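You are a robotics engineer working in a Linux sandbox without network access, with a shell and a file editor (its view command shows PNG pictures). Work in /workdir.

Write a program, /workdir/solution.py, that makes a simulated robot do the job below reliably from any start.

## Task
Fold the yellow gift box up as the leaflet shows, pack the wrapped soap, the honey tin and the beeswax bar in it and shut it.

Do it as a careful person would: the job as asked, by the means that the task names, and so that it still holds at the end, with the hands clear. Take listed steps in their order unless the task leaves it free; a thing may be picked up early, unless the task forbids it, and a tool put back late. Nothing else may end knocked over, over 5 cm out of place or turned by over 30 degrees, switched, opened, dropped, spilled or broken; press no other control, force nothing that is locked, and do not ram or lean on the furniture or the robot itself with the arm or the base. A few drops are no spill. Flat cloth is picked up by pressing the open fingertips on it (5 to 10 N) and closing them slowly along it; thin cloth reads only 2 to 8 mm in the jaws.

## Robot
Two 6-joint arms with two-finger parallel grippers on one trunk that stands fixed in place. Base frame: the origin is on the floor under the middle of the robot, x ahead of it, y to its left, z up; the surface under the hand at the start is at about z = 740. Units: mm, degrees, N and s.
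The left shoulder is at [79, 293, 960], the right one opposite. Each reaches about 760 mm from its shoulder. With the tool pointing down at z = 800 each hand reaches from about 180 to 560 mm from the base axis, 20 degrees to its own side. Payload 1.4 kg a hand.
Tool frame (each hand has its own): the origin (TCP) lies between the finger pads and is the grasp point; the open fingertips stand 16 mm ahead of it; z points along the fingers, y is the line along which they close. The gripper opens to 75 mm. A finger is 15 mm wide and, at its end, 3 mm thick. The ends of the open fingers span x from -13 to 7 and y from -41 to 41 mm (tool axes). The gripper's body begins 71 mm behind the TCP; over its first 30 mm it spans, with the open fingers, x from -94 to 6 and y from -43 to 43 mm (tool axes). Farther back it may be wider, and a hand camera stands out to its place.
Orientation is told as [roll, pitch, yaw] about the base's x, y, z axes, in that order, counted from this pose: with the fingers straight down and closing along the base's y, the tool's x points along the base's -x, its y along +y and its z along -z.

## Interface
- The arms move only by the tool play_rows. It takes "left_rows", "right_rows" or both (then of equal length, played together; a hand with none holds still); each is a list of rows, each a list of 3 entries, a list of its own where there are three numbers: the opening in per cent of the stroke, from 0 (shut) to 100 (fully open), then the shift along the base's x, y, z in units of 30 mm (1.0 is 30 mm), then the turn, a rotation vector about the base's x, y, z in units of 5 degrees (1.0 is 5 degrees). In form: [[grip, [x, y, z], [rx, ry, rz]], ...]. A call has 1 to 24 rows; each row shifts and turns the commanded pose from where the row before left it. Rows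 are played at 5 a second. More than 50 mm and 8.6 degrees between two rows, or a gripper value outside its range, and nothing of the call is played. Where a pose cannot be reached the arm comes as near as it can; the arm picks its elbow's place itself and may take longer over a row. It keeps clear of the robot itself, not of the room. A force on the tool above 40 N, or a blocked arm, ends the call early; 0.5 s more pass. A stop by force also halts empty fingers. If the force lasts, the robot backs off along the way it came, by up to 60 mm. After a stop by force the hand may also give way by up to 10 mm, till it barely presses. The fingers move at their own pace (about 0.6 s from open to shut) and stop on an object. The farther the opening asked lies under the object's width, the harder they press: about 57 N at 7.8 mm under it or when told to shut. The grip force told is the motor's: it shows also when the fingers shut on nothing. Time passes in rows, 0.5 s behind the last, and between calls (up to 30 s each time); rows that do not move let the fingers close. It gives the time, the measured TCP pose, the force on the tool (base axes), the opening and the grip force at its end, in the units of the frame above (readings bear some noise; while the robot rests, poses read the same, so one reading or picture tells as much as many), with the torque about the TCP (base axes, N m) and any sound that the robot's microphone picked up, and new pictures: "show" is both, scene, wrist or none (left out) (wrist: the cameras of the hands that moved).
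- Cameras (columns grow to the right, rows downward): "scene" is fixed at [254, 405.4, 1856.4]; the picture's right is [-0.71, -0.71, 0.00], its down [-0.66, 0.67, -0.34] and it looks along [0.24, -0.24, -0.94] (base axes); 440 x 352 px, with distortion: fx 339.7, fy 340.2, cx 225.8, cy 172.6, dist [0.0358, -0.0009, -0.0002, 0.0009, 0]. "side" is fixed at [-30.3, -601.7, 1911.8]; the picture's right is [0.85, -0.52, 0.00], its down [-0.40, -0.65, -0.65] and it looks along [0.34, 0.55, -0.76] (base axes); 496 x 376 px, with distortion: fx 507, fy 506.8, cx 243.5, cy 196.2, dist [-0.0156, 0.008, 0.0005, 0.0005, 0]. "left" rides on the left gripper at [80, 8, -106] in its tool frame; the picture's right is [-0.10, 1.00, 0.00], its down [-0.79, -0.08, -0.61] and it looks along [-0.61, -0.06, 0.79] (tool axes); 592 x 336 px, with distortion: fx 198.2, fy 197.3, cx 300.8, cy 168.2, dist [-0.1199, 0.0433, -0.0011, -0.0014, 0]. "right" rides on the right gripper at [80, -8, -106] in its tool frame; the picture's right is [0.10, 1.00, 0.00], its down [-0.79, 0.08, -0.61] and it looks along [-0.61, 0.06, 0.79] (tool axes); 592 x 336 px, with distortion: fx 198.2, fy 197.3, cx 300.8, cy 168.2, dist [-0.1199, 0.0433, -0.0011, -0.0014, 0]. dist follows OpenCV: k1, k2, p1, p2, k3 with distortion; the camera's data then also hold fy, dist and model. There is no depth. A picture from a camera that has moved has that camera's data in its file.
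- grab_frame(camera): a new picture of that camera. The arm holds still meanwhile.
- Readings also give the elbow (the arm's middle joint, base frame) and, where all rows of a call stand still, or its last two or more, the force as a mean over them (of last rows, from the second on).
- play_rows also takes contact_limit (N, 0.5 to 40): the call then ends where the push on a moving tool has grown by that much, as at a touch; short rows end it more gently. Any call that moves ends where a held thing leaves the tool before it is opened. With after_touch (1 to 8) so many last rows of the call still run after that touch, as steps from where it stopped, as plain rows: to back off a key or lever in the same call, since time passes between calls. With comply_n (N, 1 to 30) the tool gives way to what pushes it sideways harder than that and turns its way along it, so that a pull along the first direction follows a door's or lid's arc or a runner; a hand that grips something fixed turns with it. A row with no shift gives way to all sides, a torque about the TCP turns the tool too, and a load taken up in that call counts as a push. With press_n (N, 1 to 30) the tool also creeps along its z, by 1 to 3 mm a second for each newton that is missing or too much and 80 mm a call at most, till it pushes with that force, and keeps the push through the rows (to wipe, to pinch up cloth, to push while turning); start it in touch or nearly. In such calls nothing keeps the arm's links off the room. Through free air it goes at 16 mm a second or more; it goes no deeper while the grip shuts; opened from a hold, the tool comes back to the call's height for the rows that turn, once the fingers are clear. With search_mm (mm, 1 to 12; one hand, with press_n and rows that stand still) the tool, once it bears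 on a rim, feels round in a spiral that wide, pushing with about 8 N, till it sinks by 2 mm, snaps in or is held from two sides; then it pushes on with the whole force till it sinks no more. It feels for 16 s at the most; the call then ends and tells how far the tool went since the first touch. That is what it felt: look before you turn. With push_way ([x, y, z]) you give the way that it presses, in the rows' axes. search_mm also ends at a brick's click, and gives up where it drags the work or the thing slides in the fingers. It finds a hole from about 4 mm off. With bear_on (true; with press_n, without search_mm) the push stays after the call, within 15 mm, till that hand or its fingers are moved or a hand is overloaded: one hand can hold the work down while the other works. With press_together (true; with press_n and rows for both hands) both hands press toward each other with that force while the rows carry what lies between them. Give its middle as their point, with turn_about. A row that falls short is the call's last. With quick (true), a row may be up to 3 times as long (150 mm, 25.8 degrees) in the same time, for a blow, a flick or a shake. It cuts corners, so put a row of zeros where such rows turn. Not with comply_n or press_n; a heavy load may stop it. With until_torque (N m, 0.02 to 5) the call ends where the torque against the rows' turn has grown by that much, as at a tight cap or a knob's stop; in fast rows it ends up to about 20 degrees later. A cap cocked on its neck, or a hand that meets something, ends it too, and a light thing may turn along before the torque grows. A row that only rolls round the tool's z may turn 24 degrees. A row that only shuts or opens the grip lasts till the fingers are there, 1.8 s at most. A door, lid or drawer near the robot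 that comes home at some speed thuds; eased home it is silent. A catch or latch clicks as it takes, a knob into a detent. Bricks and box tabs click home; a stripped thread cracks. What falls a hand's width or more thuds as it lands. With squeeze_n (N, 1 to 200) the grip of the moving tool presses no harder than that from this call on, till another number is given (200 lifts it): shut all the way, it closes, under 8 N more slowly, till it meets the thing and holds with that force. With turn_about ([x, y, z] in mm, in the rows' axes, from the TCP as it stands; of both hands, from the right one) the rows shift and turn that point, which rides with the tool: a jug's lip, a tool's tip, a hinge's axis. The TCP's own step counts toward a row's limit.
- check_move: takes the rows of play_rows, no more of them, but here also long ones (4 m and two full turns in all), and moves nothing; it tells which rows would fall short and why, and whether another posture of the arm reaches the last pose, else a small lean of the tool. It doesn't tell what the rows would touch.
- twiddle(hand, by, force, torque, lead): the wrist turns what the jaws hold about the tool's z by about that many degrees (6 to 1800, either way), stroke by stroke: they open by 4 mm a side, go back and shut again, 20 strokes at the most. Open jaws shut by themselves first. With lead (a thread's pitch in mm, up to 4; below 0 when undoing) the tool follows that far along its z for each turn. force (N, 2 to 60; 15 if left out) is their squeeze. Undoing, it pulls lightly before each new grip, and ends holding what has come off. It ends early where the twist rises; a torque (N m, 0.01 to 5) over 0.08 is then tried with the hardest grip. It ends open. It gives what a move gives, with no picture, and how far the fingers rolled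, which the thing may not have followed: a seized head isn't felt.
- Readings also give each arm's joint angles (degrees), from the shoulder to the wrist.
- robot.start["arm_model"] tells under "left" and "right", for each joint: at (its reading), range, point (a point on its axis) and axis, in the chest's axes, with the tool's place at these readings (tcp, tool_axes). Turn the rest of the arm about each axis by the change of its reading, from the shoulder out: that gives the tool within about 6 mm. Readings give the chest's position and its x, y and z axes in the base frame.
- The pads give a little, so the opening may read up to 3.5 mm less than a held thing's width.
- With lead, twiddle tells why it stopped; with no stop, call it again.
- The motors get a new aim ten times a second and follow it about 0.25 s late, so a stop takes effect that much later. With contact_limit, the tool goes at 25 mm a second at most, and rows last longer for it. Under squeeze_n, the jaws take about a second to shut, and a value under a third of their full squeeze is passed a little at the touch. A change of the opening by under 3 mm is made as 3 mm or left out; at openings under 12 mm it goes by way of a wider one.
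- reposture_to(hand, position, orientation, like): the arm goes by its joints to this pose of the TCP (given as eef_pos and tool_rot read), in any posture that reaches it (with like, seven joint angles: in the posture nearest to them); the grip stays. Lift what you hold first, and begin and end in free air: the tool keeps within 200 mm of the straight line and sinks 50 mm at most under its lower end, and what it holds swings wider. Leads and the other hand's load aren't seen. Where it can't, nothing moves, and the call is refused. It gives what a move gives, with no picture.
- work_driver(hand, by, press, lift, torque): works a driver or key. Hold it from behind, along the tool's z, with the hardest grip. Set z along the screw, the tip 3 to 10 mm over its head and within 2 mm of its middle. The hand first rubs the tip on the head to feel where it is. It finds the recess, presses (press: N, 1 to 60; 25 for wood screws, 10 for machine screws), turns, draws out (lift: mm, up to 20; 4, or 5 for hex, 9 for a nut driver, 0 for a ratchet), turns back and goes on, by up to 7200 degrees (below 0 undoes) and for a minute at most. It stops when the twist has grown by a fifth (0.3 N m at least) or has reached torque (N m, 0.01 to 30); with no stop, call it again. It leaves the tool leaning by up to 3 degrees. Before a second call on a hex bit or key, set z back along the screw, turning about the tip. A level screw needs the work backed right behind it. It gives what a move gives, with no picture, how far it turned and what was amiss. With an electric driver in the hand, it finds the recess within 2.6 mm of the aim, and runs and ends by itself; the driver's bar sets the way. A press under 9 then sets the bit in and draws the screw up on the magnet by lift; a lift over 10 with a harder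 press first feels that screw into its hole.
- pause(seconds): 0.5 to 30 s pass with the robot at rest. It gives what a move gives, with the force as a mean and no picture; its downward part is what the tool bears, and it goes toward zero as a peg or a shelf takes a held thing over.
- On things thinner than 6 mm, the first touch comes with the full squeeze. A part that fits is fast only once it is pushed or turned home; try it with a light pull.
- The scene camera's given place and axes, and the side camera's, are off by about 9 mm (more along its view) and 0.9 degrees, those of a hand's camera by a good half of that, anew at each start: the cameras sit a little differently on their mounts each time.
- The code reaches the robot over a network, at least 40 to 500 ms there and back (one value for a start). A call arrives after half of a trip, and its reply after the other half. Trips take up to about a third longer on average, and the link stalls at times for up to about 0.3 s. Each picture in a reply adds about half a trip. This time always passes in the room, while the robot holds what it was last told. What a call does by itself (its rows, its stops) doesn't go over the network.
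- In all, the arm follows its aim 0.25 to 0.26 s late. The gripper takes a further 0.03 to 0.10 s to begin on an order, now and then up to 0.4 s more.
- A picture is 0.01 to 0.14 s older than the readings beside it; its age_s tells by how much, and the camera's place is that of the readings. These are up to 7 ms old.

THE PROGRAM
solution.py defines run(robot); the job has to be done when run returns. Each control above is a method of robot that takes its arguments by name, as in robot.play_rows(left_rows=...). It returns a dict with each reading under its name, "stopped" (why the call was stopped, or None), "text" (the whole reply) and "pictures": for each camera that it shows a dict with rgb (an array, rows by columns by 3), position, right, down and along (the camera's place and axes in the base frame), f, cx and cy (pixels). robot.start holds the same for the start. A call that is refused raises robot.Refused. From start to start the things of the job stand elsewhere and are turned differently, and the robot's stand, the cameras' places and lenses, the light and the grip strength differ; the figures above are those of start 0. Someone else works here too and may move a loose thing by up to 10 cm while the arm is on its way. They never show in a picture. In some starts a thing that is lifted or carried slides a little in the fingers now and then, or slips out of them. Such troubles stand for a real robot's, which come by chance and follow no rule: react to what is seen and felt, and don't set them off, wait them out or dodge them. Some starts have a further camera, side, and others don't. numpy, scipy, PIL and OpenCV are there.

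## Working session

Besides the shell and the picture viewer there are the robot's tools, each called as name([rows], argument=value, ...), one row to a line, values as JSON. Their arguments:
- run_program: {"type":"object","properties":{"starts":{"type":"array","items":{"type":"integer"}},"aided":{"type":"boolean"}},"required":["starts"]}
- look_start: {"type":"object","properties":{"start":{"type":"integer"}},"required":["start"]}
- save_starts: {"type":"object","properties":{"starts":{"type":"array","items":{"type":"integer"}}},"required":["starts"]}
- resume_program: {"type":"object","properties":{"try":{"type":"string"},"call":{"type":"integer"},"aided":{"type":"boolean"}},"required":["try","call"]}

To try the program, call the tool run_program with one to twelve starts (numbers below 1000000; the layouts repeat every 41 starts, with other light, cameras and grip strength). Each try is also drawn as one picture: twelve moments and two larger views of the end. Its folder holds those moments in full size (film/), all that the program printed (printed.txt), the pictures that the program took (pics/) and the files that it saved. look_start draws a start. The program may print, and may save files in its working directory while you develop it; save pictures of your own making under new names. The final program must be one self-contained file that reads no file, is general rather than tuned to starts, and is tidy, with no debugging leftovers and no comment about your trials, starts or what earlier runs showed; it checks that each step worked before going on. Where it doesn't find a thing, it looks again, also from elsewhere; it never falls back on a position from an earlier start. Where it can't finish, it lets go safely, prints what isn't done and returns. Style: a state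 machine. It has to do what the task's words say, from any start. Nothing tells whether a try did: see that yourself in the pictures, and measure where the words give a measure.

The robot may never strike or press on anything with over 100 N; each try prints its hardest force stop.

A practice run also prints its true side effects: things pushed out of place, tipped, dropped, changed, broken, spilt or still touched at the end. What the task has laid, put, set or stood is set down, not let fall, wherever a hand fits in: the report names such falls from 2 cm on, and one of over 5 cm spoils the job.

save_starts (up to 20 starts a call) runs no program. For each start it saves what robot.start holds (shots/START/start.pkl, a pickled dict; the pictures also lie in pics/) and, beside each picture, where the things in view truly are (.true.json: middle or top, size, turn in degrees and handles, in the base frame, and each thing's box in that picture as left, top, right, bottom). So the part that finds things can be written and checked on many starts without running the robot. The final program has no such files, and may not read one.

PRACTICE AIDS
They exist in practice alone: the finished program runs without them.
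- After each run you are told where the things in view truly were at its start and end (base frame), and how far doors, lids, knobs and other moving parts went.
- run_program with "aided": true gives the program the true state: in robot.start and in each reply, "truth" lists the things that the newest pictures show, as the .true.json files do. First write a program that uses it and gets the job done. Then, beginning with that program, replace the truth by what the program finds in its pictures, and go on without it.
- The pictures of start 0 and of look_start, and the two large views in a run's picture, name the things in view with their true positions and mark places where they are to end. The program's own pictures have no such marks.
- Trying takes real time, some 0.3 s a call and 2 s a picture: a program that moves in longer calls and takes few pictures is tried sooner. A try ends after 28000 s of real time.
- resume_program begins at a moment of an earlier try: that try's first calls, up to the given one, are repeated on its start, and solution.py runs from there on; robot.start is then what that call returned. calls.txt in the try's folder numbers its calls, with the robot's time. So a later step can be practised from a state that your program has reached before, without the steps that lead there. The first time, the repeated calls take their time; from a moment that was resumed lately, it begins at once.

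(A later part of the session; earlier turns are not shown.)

```bash
cd /workdir && cat src/b_vision.py
```

```text
# ------------------------------------------------------------------------------------- vision

# The fingers' outline as a hand's camera sees it: (z, y beyond the pad) along their flat face,
# and (z, x) along the far edge of the pad.
FINGER_FACE_X, FINGER_END_Z = 7.4, 12.85
FINGER_OUTER = [(15.7, -1.54), (11.7, 2.06), (7.7, 2.83), (2.7, 3.7), (-2.3, 4.6), (-7.3, 5.45),
                (-13.3, 6.65), (-19.3, 8.99), (-25.3, 11.49), (-31.3, 13.97), (-37.3, 16.48),
                (-43.3, 18.98)]
FINGER_INNER = [(10.7, -8.45), (5.7, -12.98), (-0.3, -18.02), (-6.3, -21.92), (-12.3, -25.87),
                (-18.3, -29.76), (-24.3, -33.88), (-30.3, -37.81), (-36.3, -41.96)]


def read_joints(readings, side):
    return inverse(side, vec(*readings[HAND[side] + "_eef_pos"]),
                   from_rpy(readings[HAND[side] + "_tool_rot"]))


def sample(image, u, v, outside=0.0):
    return cv2.remap(image, np.float32(u), np.float32(v), cv2.INTER_LINEAR, borderValue=outside)


def grown(mask, radius):
    shape = cv2.getStructuringElement(cv2.MORPH_ELLIPSE, (2 * radius + 1,) * 2)
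    return cv2.dilate(np.uint8(mask), shape)


class View:
    """A picture with its lens, its colour maps and the posture of the arm that took it."""

    def __init__(self, name, picture, readings):
        self.name, self.rgb = name, picture["rgb"]
        self.side = {"left": LEFT, "right": RIGHT}.get(name)
        self.focal, self.centre = vec(picture["f"], picture["fy"]), vec(picture["cx"], picture["cy"])
        self.dist = vec(*picture["dist"])
        u, _, v = np.linalg.svd(np.c_[picture["right"], picture["down"], picture["along"]])
        self.axes, self.position = u @ v, vec(*picture["position"])
        if self.side:
            self.q, self.gap = read_joints(readings, self.side), readings[name + "_finger_gap"]
            tool = Posture(self.side, self.q)
            self.axes, self.position = tool.axes.T @ self.axes, (self.position - tool.tcp) @ tool.axes
        red, green, blue = cv2.split(cv2.GaussianBlur(np.float32(self.rgb), (0, 0), 0.6))
        total = (red + green + blue + 24) / 3
        self.yellow, self.warm = (green - blue) / total, (red - green) / total
        wood = (self.yellow > 0.22) & (self.warm > 0.6 * self.yellow)
        wood |= wood.sum() < 500
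        self.light = np.maximum(red, green) / np.median(red[wood])
        self.gold = self.yellow - self.warm / 2
        self.gold -= np.median(self.gold[wood])
        # The robot is grey, black or white; where it stands, nothing is known of the card.
        robot = (self.yellow < 0.17) | (self.light < (0.42 if self.side else 0.3))
        self.usable = np.float32(1 - grown(robot, 3 if self.side else 2))
        self.card = np.clip((self.gold - 0.15) / 0.08, -1, 1) * self.usable

    def project(self, camera, points):
        seen = (points - camera[1]) @ camera[0]
        xy = seen[..., :2] / np.maximum(seen[..., 2], norm(seen[..., :2]) / 2.5 + 1e-6)[..., None]
        x, y, r2 = xy[..., 0], xy[..., 1], dot(xy, xy)
        k1, k2, p1, p2 = self.dist[:4]
        skew = np.stack([2 * p1 * x * y + p2 * (r2 + 2 * x * x),
                         2 * p2 * x * y + p1 * (r2 + 2 * y * y)], -1)
        return (xy * (1 + k1 * r2 + k2 * r2 * r2)[..., None] + skew) * self.focal + self.centre

    def cast(self, camera, pixels, height):
        """Where the rays through these pixels meet the level plane at this height."""
        ideal = np.float64((pixels - self.centre) / self.focal).reshape(-1, 1, 2)
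        xy = cv2.undistortPointsIter(ideal, np.eye(3), self.dist, None, None, (3, 40, 1e-6))
        rays = np.c_[xy.reshape(-1, 2), np.ones(len(xy))] @ camera[0].T
        return camera[1] + rays * ((camera[1][2] - height) / np.maximum(-rays[:, 2:], 0.05))

    def edge_rows(self, camera, points, along, outward):
        """For points on edges: pixels, the edges' normals there, and how a twist moves them."""
        pixels = self.project(camera, points)
        slopes = np.stack([self.project(camera, points + 0.1 * e) - pixels for e in (X, Y, Z)], -1) * 10
        tangent = np.einsum("nij,nj->ni", slopes, along)
        normal = tangent[:, ::-1] * (1, -1) / (norm(tangent)[:, None] + 1e-9)
        normal *= np.sign(dot(np.einsum("nij,nj->ni", slopes, outward), normal))[:, None]
        gradient = np.einsum("ni,nij->nj", normal, slopes)
        return pixels, normal, np.c_[np.cross(points, gradient), gradient]

    def silhouette(self, camera, rims):
        mask = np.zeros(self.card.shape, np.float32)
        for rim in rims:
            cv2.fillPoly(mask, [np.int32(self.project(camera, rim) * 8)], 1, shift=3)
        return mask


def twists(axes, through=None):
    """Twists (6 x n) of a degree's turn about these axes, or of a millimetre's shift along them."""
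    axes = np.atleast_2d(axes)
    if through is None:
        return np.c_[0 * axes, axes].T
    return np.radians(np.c_[axes, np.cross(through, axes)]).T


def find_edges(image, usable, pixels, normals, reach, width, floor):
    """Offset and height of the steepest fall along each normal, from a level above `floor`."""
    far = np.max(reach) + width / 2
    steps, span = np.arange(-far, far + 0.1, 0.25), int(width * 4)
    u, v = np.moveaxis(pixels[:, None] + steps[:, None] * normals[:, None], -1, 0)
    profile, offsets = sample(image, u, v), steps[span // 2:][:len(steps) - span]
    fall = (profile[:, :-span] - profile[:, span:]) * (profile[:, :-span] > floor)
    fall *= sample(usable, u, v)[:, span // 2:][:, :len(offsets)] > 0.9
    share = np.abs(offsets) / np.reshape(reach, (-1, 1))
    best = (fall * (share <= 1) * (1 - 0.3 * share ** 2)).argmax(1)
    return offsets[best], fall[np.arange(len(best)), best]


def robust_step(information, drift, rows, errors, noise, scale):
    """The Gauss-Newton step, with outliers weighed down, and the information after it."""
    step = np.zeros(len(drift))
    for _ in range(4):
        weights = 1 / noise ** 2 / (1 + ((errors - rows @ step) / scale) ** 2)
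        total = information + rows.T @ (rows * weights[:, None])
        step = np.linalg.solve(total, rows.T @ (weights * errors) - information @ drift)
    return step, total


def finger_outline(gap):
    """Points on the fingers' outline, with the outline's direction and its outward side."""
    points, along, outward = [], [], []
    for s in (-1, 1):
        lines = [([(FINGER_FACE_X, s * (gap / 2 + y), z) for z, y in FINGER_OUTER], s * Y)]
        if gap > 60:
            lines.append(([(x, s * gap / 2, z) for z, x in FINGER_INNER], -s * Y))
        for line, side in lines:
            points += line + [(FINGER_FACE_X, s * (gap / 2 + 1), FINGER_END_Z)]
            along += list(np.gradient(np.array(line), axis=0)) + [Y]
            outward += [side] * len(line) + [Z]
    return np.array(points), np.array(along), np.array(outward)


class Belief:
    """One Gaussian over the arms' errors, the cameras' places, the box's place and its folds."""

    def __init__(self):
        blocks = {"place": ((400, 200, 0), (300, 300, 90))}
        blocks.update({name: ((0,), (0.4,)) for name in FOLDS})
        blocks.update({name: ((0,) * 6, (0.7,) * 3 + (7, 7, 10)) for name in ("scene", "side")})
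        for side in HAND:
            blocks[side, "offset"] = ((0, -0.5, 0.7, 1.6, 0, 0), (1.5, 1.5, 1.5, 3, 3, 4))
            blocks[side, "sag"] = ((0, 0.09, 0.04, 0.6, 1.5, 0), (0.01, 0.04, 0.1, 0.5, 0.7, 0.01))
            blocks[side, "base"] = ((0, -1.4, 0, 7, 0, -5), (0.6, 0.6, 0.01, 5, 4, 4))
            blocks[side, "mount"] = ((0, 0, 0, -2, 0, 2.7), (0.4, 0.4, 0.4, 4, 3, 4))
        ends = np.cumsum([len(mean) for mean, _ in blocks.values()])
        self.slots = {key: np.arange(end - len(blocks[key][0]), end) for key, end in zip(blocks, ends)}
        self.mean = np.concatenate([mean for mean, _ in blocks.values()]).astype(float)
        self.cov = np.diag(np.concatenate([sigma for _, sigma in blocks.values()]) ** 2.0)

    def __getitem__(self, key):
        return self.mean[self.slots[key]]

    @property
    def place(self):
        return self["place"]

    @property
    def folds(self):
        return {name: self[name][0] for name in FOLDS}

    def reset(self, key, mean, sigma):
        slot = self.slots[key]
        self.cov[slot], self.cov[:, slot] = 0, 0
        self.mean[slot], self.cov[slot, slot] = mean, np.square(sigma)

    def loosen(self, key, sigma):
        self.cov[self.slots[key], self.slots[key]] += np.square(sigma)

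    def true_posture(self, side, q):
        """Where the arm really is when its joints read q."""
        arm = Posture(side, q + self[side, "offset"] + self[side, "sag"] * Posture(side, q).weight_torques())
        turn, origin = rot(self[side, "base"][:3]), shoulder_of(side)
        shift = origin + self[side, "base"][3:] - turn @ origin
        arm.points, arm.tcp = arm.points @ turn.T + shift, arm.tcp @ turn.T + shift
        arm.hinges, arm.axes = arm.hinges @ turn.T, turn @ arm.axes
        return arm

    def joints_for(self, side, tcp, axes):
        """What the joints read when the tool really is at this pose."""
        turn, origin = rot(self[side, "base"][:3]), shoulder_of(side)
        q = inverse(side, (tcp - origin - self[side, "base"][3:]) @ turn + origin, turn.T @ axes)
        return q - self[side, "offset"] - self[side, "sag"] * Posture(side, q).weight_torques()

    def camera(self, view):
        """Axes and position of a view's camera."""
        if not view.side:
            return rot(self[view.name][:3]) @ view.axes, view.position + self[view.name][3:]
        arm, mount = self.true_posture(view.side, view.q), self[view.side, "mount"]
        return arm.axes @ rot(mount[:3]) @ view.axes, arm.tcp + arm.axes @ (view.position + mount[3:])

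    def camera_twists(self, view, position):
        moves = np.zeros((6, len(self.mean)))
        if not view.side:
            moves[:, self.slots[view.name]] = np.c_[twists(np.eye(3), position), twists(np.eye(3))]
            return moves
        side, arm = view.side, self.true_posture(view.side, view.q)
        joints = twists(arm.hinges, arm.points)
        moves[:, self.slots[side, "offset"]] = joints
        moves[:, self.slots[side, "sag"]] = joints * Posture(side, view.q).weight_torques()
        moves[:, self.slots[side, "base"]] = np.c_[twists(np.eye(3), arm.points[0]), twists(np.eye(3))]
        moves[:, self.slots[side, "mount"]] = np.c_[twists(arm.axes.T, position), twists(arm.axes.T)]
        return moves

    def fit_mount(self, side, views):
        """Finds how a hand's camera sits on the hand from the fingers' outline in its pictures."""
        start, slot = self[side, "mount"], self.slots[side, "mount"]
        information, mount = np.linalg.inv(self.cov[np.ix_(slot, slot)]), start.copy()
        for reach in (20, 10, 4, 2, 2):
            rows, errors = [], []
            for view in views:
                camera = rot(mount[:3]) @ view.axes, view.position + mount[3:]
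                pixels, normals, wrenches = view.edge_rows(camera, *finger_outline(view.gap))
                offsets, falls = find_edges(-view.light, 1 + 0 * view.light, pixels, normals, reach, 2, -0.6)
                moves = np.c_[twists(np.eye(3), camera[1]), twists(np.eye(3))]
                rows.append(-(wrenches @ moves)[falls > 0.14])
                errors.append(offsets[falls > 0.14])
            scale = max(0.6, reach / 4)
            mount += robust_step(information, mount - start, np.vstack(rows), np.concatenate(errors),
                                 scale, scale)[0]
        self.reset((side, "mount"), mount, (0.3, 0.3, 0.3, 0.8, 0.8, 0.8))

    def rims(self, folds=None, place=None):
        place = self.place if place is None else place
        return [placed(place, rim) for rim in panel_points(folds or self.folds, "rim")]

    def card_edges(self):
        """Points on all edges of the card with their directions, and which folds carry them."""
        box_axes, origin = table_frame(self.place)
        folds, parts, hinges = self.folds, [], []
        for name, panel in PANELS.items():
            axes, shift = panel_frame(folds, name)
            axes, shift = box_axes @ axes, box_axes @ shift + origin
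            ones = np.ones((len(panel.edge), 1))
            parts.append((panel.edge @ axes.T + shift, panel.normals @ axes.T, ones * axes[:, 2],
                          ones * [fold in lineage(name) for fold in FOLDS]))
            if name in FOLDS:
                hinges.append(twists(axes @ panel.hinge, axes @ panel.pivot + shift))
        return *map(np.vstack, zip(*parts)), np.hstack(hinges)

    def outline_rows(self, view, camera, edges, rims):
        """The card's outline in a view: pixels, normals, pixels per mm and the Jacobian."""
        points, outward, faces, carried, hinges = edges
        pixels, normals, wrenches = view.edge_rows(camera, points, np.cross(faces, outward), outward)
        pixels += normals * np.abs(dot(wrenches[:, 3:], faces))[:, None] * CARD / 2
        zoom, mask = norm(wrenches[:, 3:]), view.silhouette(camera, rims)

        def at(image, offset):
            return sample(image, *(pixels + normals * np.reshape(offset, (-1, 1))).T[:, None])[0]

        keep = ((at(mask, 1.5) + at(mask, 3.5) < 0.2) & (at(mask, -2 - 1.5 * zoom) > 0.8)
                & (at(view.usable, -2) + at(view.usable, 2) > 1.9) & (zoom < 4))
        wrenches = wrenches[keep]
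        rows = -wrenches @ self.camera_twists(view, camera[1])
        rows[:, self.slots["place"]] = wrenches @ np.c_[twists([X, Y]), twists(Z, vec(*self.place[:2], 0))]
        rows[:, [self.slots[name][0] for name in FOLDS]] = wrenches @ hinges * carried[keep]
        jitter = -wrenches @ np.c_[twists(np.eye(3), camera[1]), twists(np.eye(3))]
        return pixels[keep], normals[keep], zoom[keep], rows, jitter

    def fit(self, views):
        """Fits the card's outline to these views. Keeps the result only if it is a good match."""
        start, size = self.mean.copy(), len(self.mean)
        spreads = [np.repeat((0.2, 0.7) if view.side else (0.02, 0.3), 3) for view in views]
        prior = block_diag(self.cov, np.diag(np.concatenate(spreads) ** 2))
        information, drift = np.linalg.inv(prior), np.zeros(len(prior))
        for narrowing in (1, 0.6, 0.35, 0.2, 0.1, 0.05):
            edges, rims, found, shares = self.card_edges(), self.rims(), [], []
            for view, slot in zip(views, np.arange(size, len(drift)).reshape(-1, 6)):
                axes, position = self.camera(view)
                camera = rot(drift[slot[:3]]) @ axes, position + drift[slot[3:]]
                pixels, normals, zoom, rows, jitter = self.outline_rows(view, camera, edges, rims)
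                if len(pixels) < 8:
                    continue
                rows = np.pad(rows, ((0, 0), (0, len(drift) - size)))
                rows[:, slot] = jitter
                slack = np.hypot(0.6, 1.2 * zoom)
                reach = np.clip(2.5 * narrowing * np.sqrt(dot(rows @ prior, rows)), 2.5 * slack, 40)
                offsets, falls = find_edges(view.gold, view.usable, pixels, normals, reach, 3, 0.12)
                hit = falls > 0.09
                found.append([a[hit] for a in (rows, offsets, 2 * slack, np.maximum(0.8 * slack, reach / 4))])
                shares.append(((hit & (np.abs(offsets) < 1.6 * slack)).sum(), len(hit)))
            if not found:
                break
            step, total = robust_step(information, drift, *map(np.concatenate, zip(*found)))
            drift += step
            self.mean = start + drift[:size]
        matched, seen = np.sum(shares, 0) if shares else (0, 0)
        self.match = matched, seen, drift @ information @ drift
        if matched < max(25, 0.55 * seen) or self.match[2] > 60:
            self.mean = start
            return False
        self.cov = np.linalg.inv(total)[:size, :size]
        return True

    def sweep(self, views, name, angles, doubt):
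        """Sets a fold to the angle whose silhouette fits best; a change has to outweigh the doubt."""
        folds, cameras = self.folds, [self.camera(view) for view in views]
        moving = [name in lineage(panel) for panel in PANELS]
        fixed = [rim for rim, moves in zip(self.rims(), moving) if not moves]
        pivot = placed(self.place, on_panel(folds, name, *PANELS[name].pivot[:2])[None])[0]
        evidence = [view.card * (1 - view.silhouette(camera, fixed))
                    * (max(norm(camera[1] - pivot), 150) / view.focal[0]) ** 2
                    for view, camera in zip(views, cameras)]
        angles, scores = np.r_[folds[name], angles], []
        for angle in angles:
            rims = list(itertools.compress(self.rims({**folds, name: angle}), moving))
            scores.append(sum(float(np.vdot(area, view.silhouette(camera, rims)))
                              for view, camera, area in zip(views, cameras, evidence)))
        scores = np.array(scores) - doubt * np.minimum(np.abs(angles - folds[name]) / 20, 1)
        self.reset(name, angles[scores.argmax()], 4)

    def locate(self, view, turn, distance):
        """Searches a fixed camera's picture for the box, within this turn and distance."""
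        camera, cell, half = self.camera(view), 5, 66
        steps = np.arange(-half - distance // cell, half + distance // cell + 1) * cell
        ground = np.stack(np.meshgrid(steps, steps, [0]), -1)[:, :, 0] + vec(*self.place[:2], TABLE)
        evidence = sample(view.card, *np.moveaxis(view.project(camera, ground), -1, 0))
        best = (-np.inf,)
        for yaw in self.place[2] + np.arange(-turn, turn + 1, 4):
            shape = np.zeros((2 * half + 1,) * 2, np.uint8)
            for rim in self.rims(place=vec(*self.place[:2], yaw)):
                shadow = camera[1] + (rim - camera[1]) * (camera[1][2] - TABLE) / (camera[1][2] - rim[:, 2:])
                cv2.fillPoly(shape, [np.int32(((shadow[:, :2] - self.place[:2]) / cell + half) * 8)], 1, shift=3)
            pattern = np.float32(shape) * 1.3 - np.float32(grown(shape, 3)) * 0.3
            _, score, _, spot = cv2.minMaxLoc(cv2.matchTemplate(evidence, pattern, cv2.TM_CCORR))
            best = max(best, (score, *(self.place[:2] + steps[np.add(spot, half)]), yaw))
        self.reset("place", best[1:], (15, 15, 4))


@dataclass(frozen=True)
class Good:
    """A thing to pack: its size, and where in the box's frame its underside goes."""
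    name: str
    length: float
    width: float
    height: float
    berth: tuple

    @property
    def round(self):
        return self.length == self.width


SOAP = Good("wrapped soap", 78, 48, 17, (4, -21, CARD))
WAX = Good("beeswax bar", 75, 34, 16, (4, 29, CARD))
TIN = Good("honey tin", 56, 56, 18, (4, -16, CARD + SOAP.height))
GOODS = (SOAP, WAX, TIN)
BOARD_SIZE = vec(130, 280, 8)
LEAFLET_SIZE = vec(430, 300, 275)


def blobs(mask):
    return [c[:, 0] for c in cv2.findContours(np.uint8(mask), cv2.RETR_LIST, cv2.CHAIN_APPROX_NONE)[0]]


def standing_out(good, view):
    """The colour map in which a good is brighter than its surroundings, and levels to cut it at."""
    if good is SOAP:
        return -view.warm, np.arange(-0.16, 0.06, 0.04)
    if good is WAX:
        return view.yellow, np.arange(0.36, 0.75, 0.05)
    return -view.yellow, np.arange(-0.3, -0.05, 0.04)


def looks_like(good, view, inside, ring):
    warm, yellow = view.warm[inside], view.yellow[inside]
    if good is SOAP:
        return np.mean((warm < 0.02) & (yellow > 0.15)) > 0.12 and np.mean(yellow < 0.2) > 0.1
    if good is WAX:
        return np.median(warm) > 0.33 * np.median(yellow) and np.median(view.light[inside]) > 0.45
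    return np.median(view.light[inside]) > 0.5 and np.percentile(view.warm[ring], 25) > np.median(warm) + 0.02


def spot_good(good, view, camera, support):
    """Each (misfit, place) at which a view shows something of a good's colour, shape and size."""
    image, levels = standing_out(good, view)
    height, spots = support + good.height * (1 if good.round else 0.5), []
    for contour in (c for level in levels for c in blobs(image > level) if 24 < len(c) < 600):
        if contour.min() < 1 or (contour.max(0) > np.flip(image.shape) - 2).any():
            continue
        hull = cv2.convexHull(contour)
        outline = np.float32(view.cast(camera, hull[:, 0], height)[:, :2])
        centre, size, yaw = cv2.minAreaRect(outline)
        yaw += 90 * (size[1] > size[0])
        ray = vec(*centre, height) - camera[1]
        pixel = norm(ray) / view.focal[0]
        if not (120 < centre[0] < 950 and abs(centre[1]) < 650) or norm(ray) > -2.2 * ray[2]:
            continue
        # Seen at a slant, a block's sides widen its outline; of the tin only the top is white.
        slant = -6 if good.round else np.abs(ray @ rot(yaw * Z))[:2] / -ray[2] * good.height
        misfit = norm((np.sort(size)[::-1] + pixel / 2 - vec(good.length, good.width) - slant) / (4 + pixel))
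        fill = cv2.contourArea(outline) / max(size[0] * size[1], 1)
        misfit += abs(fill - (0.79 if good.round else 0.93)) / 0.12
        if misfit > 2.5:
            continue
        inside = cv2.fillPoly(np.zeros(image.shape, np.uint8), [hull], 1)
        distance = cv2.distanceTransform(1 - inside, cv2.DIST_L2, 3) * pixel
        inside, ring = inside > 0, (distance > 2 + pixel) & (distance < 11 + pixel)
        contrast = np.median(image[inside]) - np.percentile(image[ring], 65)
        if contrast > 0.09 and np.mean(view.yellow[ring] < 0.13) < 0.35 and looks_like(good, view, inside, ring):
            spots.append((misfit + 0.1 / contrast, vec(*centre, yaw)))
    return spots


def spot_board(view, camera, goods):
    """The place of the pale board, near the goods that have been seen."""
    if not goods:
        return None
    middle, cell, half = np.mean(goods, 0)[:2], 5, 36
    steps = np.arange(-half - 30, half + 31) * cell
    ground = np.stack(np.meshgrid(steps, steps, [0]), -1)[:, :, 0] + vec(*middle, TABLE + BOARD_SIZE[2])
    u, v = np.moveaxis(view.project(camera, ground), -1, 0)
    colour, known = sample(view.yellow + view.warm, u, v), sample(view.usable, u, v) > 0.9
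    if known.sum() < 100:
        return None
    evidence = np.float32(np.clip((np.median(colour[known]) - 0.13 - colour) / 0.08, -1, 1) * known)
    for place in goods:
        evidence[norm(ground[..., :2] - place[:2]) < 42] = 1
    best = (-np.inf,)
    for yaw in range(0, 180, 3):
        corners = block((0, 0, yaw), *BOARD_SIZE)[[0, 2, 6, 4], :2]
        shape = cv2.fillPoly(np.zeros((2 * half + 1,) * 2, np.float32), [np.int32((corners / cell + half) * 8)], 1, shift=3)
        _, score, _, spot = cv2.minMaxLoc(cv2.matchTemplate(evidence, 2 * shape - grown(shape, 3), cv2.TM_CCORR))
        best = max(best, (score, *(middle + steps[np.add(spot, half)]), yaw))
    return vec(*best[1:])


def spot_leaflet(view, camera):
    """The corners of the tent that the leaflet forms, from its white face in a fixed camera."""
    white = np.uint8((view.yellow < 0.17) & (view.light > 0.55))
    white = cv2.morphologyEx(white, cv2.MORPH_CLOSE, np.ones((3, 3)))
    outlines = [np.float32(view.cast(camera, c, TABLE)[:, :2]) for c in blobs(white) if len(c) > 120]
    sheets = [o for o in outlines if min(cv2.minAreaRect(o)[1]) > 130 and o[:, 0].mean() > 520]
    if not sheets:
        return None
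    sheet = max(sheets, key=cv2.contourArea)
    corners = cv2.approxPolyDP(cv2.convexHull(sheet, clockwise=False), 15, True)[:, 0]
    left, right = max(zip(corners, np.roll(corners, -1, 0)), key=lambda edge: edge[0][1] - edge[1][1])
    along = vec(*(left - right), 0) / norm(left - right)
    back, foot = np.cross(along, Z), vec(*right, TABLE)
    width, depth, height = LEAFLET_SIZE
    return np.array([foot + a * along + b * back + c * Z for a in (-5, width + 20)
                     for b, c in ((-5, 0), (depth / 2 - 20, height), (depth / 2 + 20, height), (depth, 0))])
```

```bash
cd /workdir && cat src/c_motion.py
```

```text
# ------------------------------------------------------------------------------------- motion

FULL_SQUEEZE = 200
FLIP = vec(1, -1, 1)


@dataclass(frozen=True, eq=False)
class Move:
    """A goal for a hand: its `tip` at `point`, with these axes, pushing with `force`."""
    point: np.ndarray
    axes: np.ndarray
    gap: float
    force: np.ndarray
    tip: np.ndarray
    squeeze: float = FULL_SQUEEZE
    stride: float = 22      # mm a row
    stage: int = 0          # the part of its path that the move belongs to
    trim: float = None      # the hand is corrected if it ends farther off than this
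    relax: bool = False     # corrections made under load are dropped
    dwell: float = 0
    expect: tuple = None    # the range in which the opening has to end

    def then(self, point=None, axes=None, **changes):
        once = dict(trim=None, relax=False, dwell=0, expect=None)
        return replace(self, point=self.point if point is None else np.asarray(point, float),
                       axes=self.axes if axes is None else axes, **{**once, **changes})

    def moved(self, axes, shift):
        return replace(self, point=axes @ self.point + shift, axes=axes @ self.axes, force=axes @ self.force)

    def turned(self, vector, centre):
        turn = rot(vector)
        return self.then(turn @ (self.point - centre) + centre, turn @ self.axes)

    def mirrored(self):
        return replace(self, point=self.point * FLIP, axes=self.axes * np.outer(FLIP, FLIP),
                       force=self.force * FLIP, tip=self.tip * FLIP)


class Path(list):
    """Moves in a row; each takes from the one before what it does not change."""

    @classmethod
    def start(cls, point, axes, gap, tip=TIP):
        return cls([Move(np.asarray(point, float), axes, gap, 0 * Z, tip)])

    def to(self, point=None, axes=None, **changes):
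        self.append(self[-1].then(point, axes, **changes))
        return self

    def back(self, distance):
        return self.to(self[-1].point - distance * self[-1].axes[:, 2])

    def stage(self, number):
        return Path(move for move in self if move.stage == number)

    def on(self, side):
        """A path that was written for the left hand, for the hand of this side."""
        return self if side == LEFT else Path(move.mirrored() for move in self)


def joints_at(belief, side, move, places):
    """The joint angles of a move at one or many places of its frame, with the force's share."""
    axes, origin = table_frame(places)
    point, tool = axes @ move.point + origin, axes @ move.axes
    q = belief.joints_for(side, point - tool @ move.tip, tool)
    if move.force.any():
        q = q + np.degrees(Posture(side, q).torques(point, axes @ move.force) / STIFFNESS)
    return q


ON_TABLE = vec(0, 0, 0)


class Arm:
    """What an arm has been told. Its goal is kept in the frame ON_TABLE."""

    def __init__(self, side, readings):
        self.side, self.name = side, HAND[side]
        self.gap, self.squeeze = min(readings[self.name + "_finger_gap"], STROKE), FULL_SQUEEZE
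        self.goal = None
        self.restart(read_joints(readings, side))

    def restart(self, q):
        self.aim, self.sent, self.lead, self.trim = q, q, np.zeros(6), np.zeros(6)

    def command(self, aim):
        """The joint angles to send for an aim: friction is led by as much as it holds back."""
        self.lead = np.clip(self.lead + (aim - self.aim) / 0.2, -1, 1)
        self.aim = aim
        return np.clip(aim + FRICTION * self.lead, LOWEST + 0.1, HIGHEST - 0.1)

    def shifts(self, postures):
        """Shift and turn of the tool from each posture to the next, from the last one sent."""
        tool = Posture(self.side, np.vstack([self.sent, postures]))
        turns = [rotvec(b @ a.T) for a, b in zip(tool.axes, tool.axes[1:])]
        return np.diff(tool.tcp, axis=0), np.array(turns)


class Rig:
    """Moves the arms. Forces are made by aiming beyond the contact as far as the joints yield."""

    def __init__(self, robot, belief):
        self.robot, self.belief, self.readings = robot, belief, robot.start
        self.arms = {side: Arm(side, robot.start) for side in HAND}
        self.fixed_cameras = [name for name in ("scene", "side") if name in robot.start["pictures"]]
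        self.clicks = 0

    def call(self, control, **arguments):
        try:
            reply = getattr(self.robot, control)(**arguments)
        except self.robot.Refused as refusal:
            raise Trouble(f"{control} was refused: {refusal}") from None
        self.readings = {**self.readings, **reply}
        self.clicks += any("heard" in line and "click" in line for line in reply["text"].splitlines())
        return reply

    def view(self, name):
        return View(name, self.call("grab_frame", camera=name)["pictures"][name], self.readings)

    def gap(self, side):
        return self.readings[HAND[side] + "_finger_gap"]

    def joints(self, side):
        return read_joints(self.readings, side)

    def measured(self, side, tip=TIP):
        """Where a hand really is, as a move in the frame ON_TABLE."""
        arm = self.belief.true_posture(side, self.joints(side))
        return Move(arm.tcp + arm.axes @ tip - TABLE * Z, arm.axes, self.arms[side].gap, 0 * Z, tip,
                    self.arms[side].squeeze)

    def goal(self, side, place):
        """A hand's present goal in the frame at this place."""
        axes, origin = table_frame(place)
        return self.arms[side].goal.then(stride=22).moved(axes.T, axes.T @ (TABLE * Z - origin))

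    def play(self, tracks, **options):
        """Plays each hand's (joint angles, opening) pairs, split where one row would be too long."""
        arms = [self.arms[side] for side in tracks]
        postures = [np.array([arm.command(q) for q, _ in tracks[arm.side]]) for arm in arms]
        lengths = [np.maximum(norm(shifts) / 47, norm(turns) / 8.2)
                   for shifts, turns in (arm.shifts(qs) for arm, qs in zip(arms, postures))]
        parts = np.floor(np.max(lengths, 0)).astype(int) + 1
        rows, sent = {}, {}
        for arm, qs in zip(arms, postures):
            before = np.vstack([arm.sent, qs[:-1]])
            sent[arm] = np.vstack([np.linspace(a, b, n + 1)[1:] for a, b, n in zip(before, qs, parts)])
            gaps = np.repeat([gap for _, gap in tracks[arm.side]], parts)
            rows[arm] = [[float(np.clip(100 * gap / STROKE, 0, 100)), (shift / 30).round(5).tolist(),
                          (turn / 5).round(5).tolist()] for gap, shift, turn in zip(gaps, *arm.shifts(sent[arm]))]
        for first in range(0, parts.sum(), 24):
            reply = self.call("play_rows", **{arm.name + "_rows": rows[arm][first:first + 24] for arm in arms},
                              **options)
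            for arm in arms:
                arm.sent, arm.gap = sent[arm][:first + 24][-1], rows[arm][:first + 24][-1][0] * STROKE / 100
            if reply["stopped"] or "out of reach" in reply["text"]:
                for arm in arms:
                    arm.restart(self.joints(arm.side))
                    arm.goal = self.measured(arm.side)
                raise Trouble(f"a move was cut short: {reply['stopped'] or 'out of reach'}")

    def between(self, arm, move, count):
        """The joint angles on a straight way from an arm's goal to the next."""
        old, track = arm.goal, []
        for share in np.arange(1, count + 1) / count:
            mixed = {key: getattr(old, key) * (1 - share) + getattr(move, key) * share
                     for key in ("point", "force", "tip")}
            q = joints_at(self.belief, arm.side, replace(move, axes=blend(old.axes, move.axes, share), **mixed),
                          ON_TABLE)
            if leeway(arm.side, q) < -3:
                raise Trouble(f"the {arm.name} hand cannot reach that far")
            track.append((q + arm.trim * (1 - share * move.relax), move.gap))
        arm.goal, arm.trim = move, arm.trim * (not move.relax)
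        return track

    def correct(self, arm):
        """Aims again for what the arm has fallen short of its goal."""
        for _ in range(1 if arm.goal.trim > 2 else 2):
            if norm(self.measured(arm.side, arm.goal.tip).point - arm.goal.point) < arm.goal.trim:
                return
            wanted = joints_at(self.belief, arm.side, arm.goal.then(force=0 * Z), ON_TABLE)
            arm.trim = arm.trim + np.clip(0.8 * (wanted - self.joints(arm.side)), -5, 5)
            self.play({arm.side: self.between(arm, replace(arm.goal, relax=False), 1)})

    def follow(self, paths, place):
        """Takes one hand, or both in step, along paths that are given in the frame at this place."""
        axes, origin = table_frame(place)
        arms = [self.arms[side] for side in paths]
        tracks, options = {side: [] for side in paths}, {}

        def flush():
            if tracks[arms[0].side]:
                self.play(tracks, **options)
            for track in (*tracks.values(), options):
                track.clear()

        def rest(count):
            for track in tracks.values():
                track += track[-1:] * count

        for moves in zip(*paths.values()):
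            moves = [move.moved(axes, origin - TABLE * Z) for move in moves]
            first, move = arms[0], moves[0]
            if len(arms) == 1 and move.squeeze != first.squeeze:
                flush()
                options["squeeze_n"] = first.squeeze = move.squeeze
            if move.gap != first.goal.gap:
                rest(1)
            count = max(rows_between(arm.goal, goal) for arm, goal in zip(arms, moves))
            for arm, goal in zip(arms, moves):
                tracks[arm.side] += self.between(arm, goal, count)
            if move.trim:
                flush()
                self.correct(first)
            if move.dwell > 1 or (move.dwell and move.trim):
                flush()
                self.call("pause", seconds=max(move.dwell, 0.5))
            else:
                rest(round(5 * move.dwell))
            if move.expect:
                flush()
                if not move.expect[0] <= self.gap(first.side) <= move.expect[1]:
                    raise Trouble(f"the {first.name} fingers are {self.gap(first.side):.1f} mm apart, "
                                  f"not {move.expect[0]:.0f} to {move.expect[1]:.0f}")
        flush()

    def swing(self, side, route, gap):
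        """Moves an arm by its joints through the postures of a route in free air."""
        arm, track = self.arms[side], []
        for a, b in zip([arm.aim, *route], route):
            shifts, turns = arm.shifts(np.linspace(a, b, 9))
            count = math.ceil(8 * max(norm(shifts[1:]).max() / 42, norm(turns[1:]).max() / 7.5, 0.01))
            track += list(np.linspace(a, b, count + 1)[1:])
        track.insert(-1, 0.7 * track[-1] + 0.3 * [arm.aim, *track][-2])
        arm.trim = np.zeros(6)
        self.play({side: [(q, arm.gap if k < 0.4 * (len(track) - 1) else gap) for k, q in enumerate(track)]})
        tool = self.belief.true_posture(side, route[-1])
        arm.goal = Move(tool.tcp + tool.axes @ TIP - TABLE * Z, tool.axes, gap, 0 * Z, TIP, arm.squeeze)

    def resync(self, side):
        """In free air: makes the robot's commanded pose the one that the arm is at."""
        name, q = HAND[side], self.joints(side)
        self.call("reposture_to", hand=name, position=list(self.readings[name + "_eef_pos"]),
                  orientation=list(self.readings[name + "_tool_rot"]))
        self.arms[side].restart(q)
        self.arms[side].goal = self.measured(side)


def rows_between(old, new):
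    shift = max(norm(new.point - old.point), norm(new.point - new.axes @ new.tip - old.point + old.axes @ old.tip))
    turn = norm(rotvec(new.axes @ old.axes.T))
    return max(1, math.ceil(max(shift, 3.5 * turn) / new.stride - 0.05), math.ceil(norm(new.force - old.force) / 4))


# ----------------------------------------------------------------------------------- planning

@dataclass
class Task:
    """A path for one hand, and the move at which the other hand stays meanwhile."""
    side: int
    path: list
    partner: Move = None


PLACES = np.array(list(itertools.product(range(260, 561, 20), range(-40, 401, 20), range(-60, 61, 10))), float)
FOOTING = np.array([(x, y, 0) for x in (-55, 55) for y in (-150, 150)], float)


def apart(first, second):
    """The least distance between two sets of spheres."""
    (a, ra), (b, rb) = first, second
    squares = dot(a, a)[..., None] + dot(b, b)[..., None, :] - 2 * a @ np.swapaxes(b, -1, -2)
    return (np.sqrt(np.maximum(squares, 0)) - ra[:, None] - rb).min((-2, -1))


class Planner:
    """Finds places for the box at which the arms can work, and free ways for the arms."""

    def __init__(self, belief):
        self.belief, self.solids, self.table_edge = belief, {}, 0.0
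        self.random = np.random.default_rng(0)

    def set_solid(self, name, corners):
        self.solids[name] = np.unique(ConvexHull(corners).equations.round(4), axis=0)

    def clearance(self, points, radii=0.0, skip=()):
        """The least distance of spheres from the things that stand on the table."""
        least = np.full(points.shape[:-2], 200.0)
        for name, planes in self.solids.items():
            if name not in skip:
                least = np.minimum(least, ((points @ planes[:, :3].T + planes[:, 3]).max(-1) - radii).min(-1))
        return least

    def spheres(self, side, move, places):
        axes, origin = table_frame(places)
        tool = axes @ move.axes
        return Posture(side, inverse(side, axes @ move.point + origin - tool @ move.tip, tool)).spheres(move.gap)

    def leeway(self, side, move, places):
        return leeway(side, joints_at(self.belief, side, move, places))

    def box_clearance(self, folds, places):
        return self.clearance(placed(places, np.vstack(panel_points(folds, "rim"))[::2]))

    def comfort(self, places, tasks, shapes, footing, keep=80, cost=0.0):
        """For each place, how much room the tasks have there less the cost; -inf without room."""
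        score = np.where(placed(places, footing)[..., 0].min(-1) >= self.table_edge, 12.0, -np.inf)
        poses = [(task.side, move) for task in tasks for move in task.path]
        poses += [(-task.side, task.partner) for task in tasks if task.partner]
        alive = np.flatnonzero(score > 0)
        for side, move in poses[::5] + poses:
            score[alive] = np.minimum(score[alive], self.leeway(side, move, places[alive]))
            alive = alive[score[alive] > 1]
        room = np.min([self.box_clearance(folds, places[alive]) for folds in shapes] + [36 + 0 * alive], 0)
        best = np.argsort(-np.where(room > 6, (score - cost)[alive] + room / 4, -np.inf))[:keep]
        alive, room = alive[best], room[best]
        for task in tasks:
            partner = task.partner and self.spheres(-task.side, task.partner, places[alive])
            if partner:
                room = np.minimum(room, self.clearance(*partner))
            for move in task.path:
                spheres = self.spheres(task.side, move, places[alive])
                room = np.minimum(room, self.clearance(*spheres))
                if partner:
                    room = np.minimum(room, apart(spheres, partner) - 6)
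        result = np.full(len(places), -np.inf)
        result[alive] = np.where(room > 6, score[alive] + room / 4, -np.inf)
        return result - cost

    def comfort_here(self, tasks, shapes=(), footing=FOOTING):
        return self.comfort(self.belief.place[None], tasks, shapes, footing)[0]

    def carry_room(self, side, grip, legs):
        """Whether a hand can slide the box from place to place without touching anything."""
        way = np.vstack([np.linspace(a, b, 8) for a, b in zip(legs, legs[1:])])
        room = np.minimum(self.box_clearance(self.belief.folds, way), self.clearance(*self.spheres(side, grip, way)))
        return self.leeway(side, grip, way).min() > -1 and room.min() > min(room[0] - 3, 6)

    def station(self, side, grip, tasks, shapes, footing=FOOTING, turn=True):
        """(score, places on the way): the best place for the tasks that this grip can slide the box to."""
        here = self.belief.place
        places = PLACES if turn else np.unique(np.c_[PLACES[:, :2], 0 * PLACES[:, 2] + here[2]], axis=0)
        places = np.vstack([here, places])
        cost = norm((places - here) * (1, 1, 3)) / 60 + 3 * (np.arange(len(places)) > 0)
        scores = self.comfort(places, [Task(side, [grip]), *tasks], shapes, footing, cost=cost)
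        for index in np.argsort(-scores)[:min(12, np.isfinite(scores).sum())]:
            goal = places[index]
            if index == 0:
                return scores[0], []
            shifts = [(0, 0, 0)] + [(x, y, 0) for x in (-60, 0, 60) for y in (-60, 0, 60)]
            for shift, turned in itertools.product(shifts, (0.5, 0, 1)):
                via = here + (goal - here) * (0.5, 0.5, turned) + shift
                on_table = placed(via, FOOTING)[:, 0].min() >= self.table_edge - 20
                if on_table and self.carry_room(side, grip, [here, via, goal]):
                    return scores[index], [via, goal]
        return -np.inf, None

    def route(self, side, start, goal, gap, other, load=0.0):
        """Postures that lead an arm from start to goal, clear of the box and of everything else."""
        card = cKDTree(placed(self.belief.place, np.vstack(panel_points(self.belief.folds, "cloud"))))

        def shortfall(routes):
            legs = np.linspace(routes[:, :-1], routes[:, 1:], 9, axis=2).reshape(len(routes), -1, 6)
            arm = self.belief.true_posture(side, legs)
            centres, radii = arm.spheres(gap)
            hand = centres[..., 8:, :]
            room = np.min([(card.query(hand, distance_upper_bound=80)[0] - radii[8:]).min(-1),
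                           (centres[..., 2] - radii).min(-1) - TABLE, self.clearance(centres, radii),
                           apart((centres, radii), other) - 20, 4 * leeway(side, legs) + 20], 0)
            if load:
                room = np.min([room, card.query(arm.tcp)[0] - load, self.clearance(arm.tcp[..., None, :], load),
                               arm.tcp[..., 2] - load - TABLE], 0)
            # Near its ends a route cannot have more room than the ends themselves.
            ends = [room[:, [k]] - 4 + 0.25 * norm(arm.tcp - arm.tcp[:, [k]]) for k in (0, -1)]
            return (np.minimum(np.minimum(*ends), 24) - room).max(1)

        def length(routes):
            return np.abs(np.diff(routes, axis=1)).max(2).sum(1)

        if shortfall(np.array([[start, goal]]))[0] <= 0:
            return [goal]
        heights = (40, 100, 180)
        routes = [[start, lifted(start + a * (goal - start), up), lifted(goal + b * (start - goal), down), goal]
                  for up, down in itertools.product(heights, heights) for a, b in ((0, 0), (0.3, 0.3))]
        routes = np.array(routes)
        for attempt in range(6):
            missing = shortfall(routes)
            order = np.argsort(length(routes) + 40 * np.maximum(missing, 0))
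            if missing[order[0]] <= 2 * attempt:
                return list(routes[order[0], 1:])
            parents = routes[np.resize(order[:5], 50)]
            parents[5:, 1:3] += self.random.normal(0, (10, 10, 14, 16, 16, 25), (45, 2, 6))
            routes = np.clip(parents, LOWEST, HIGHEST)
        raise Trouble(f"there is no free way for the {HAND[side]} arm")
```

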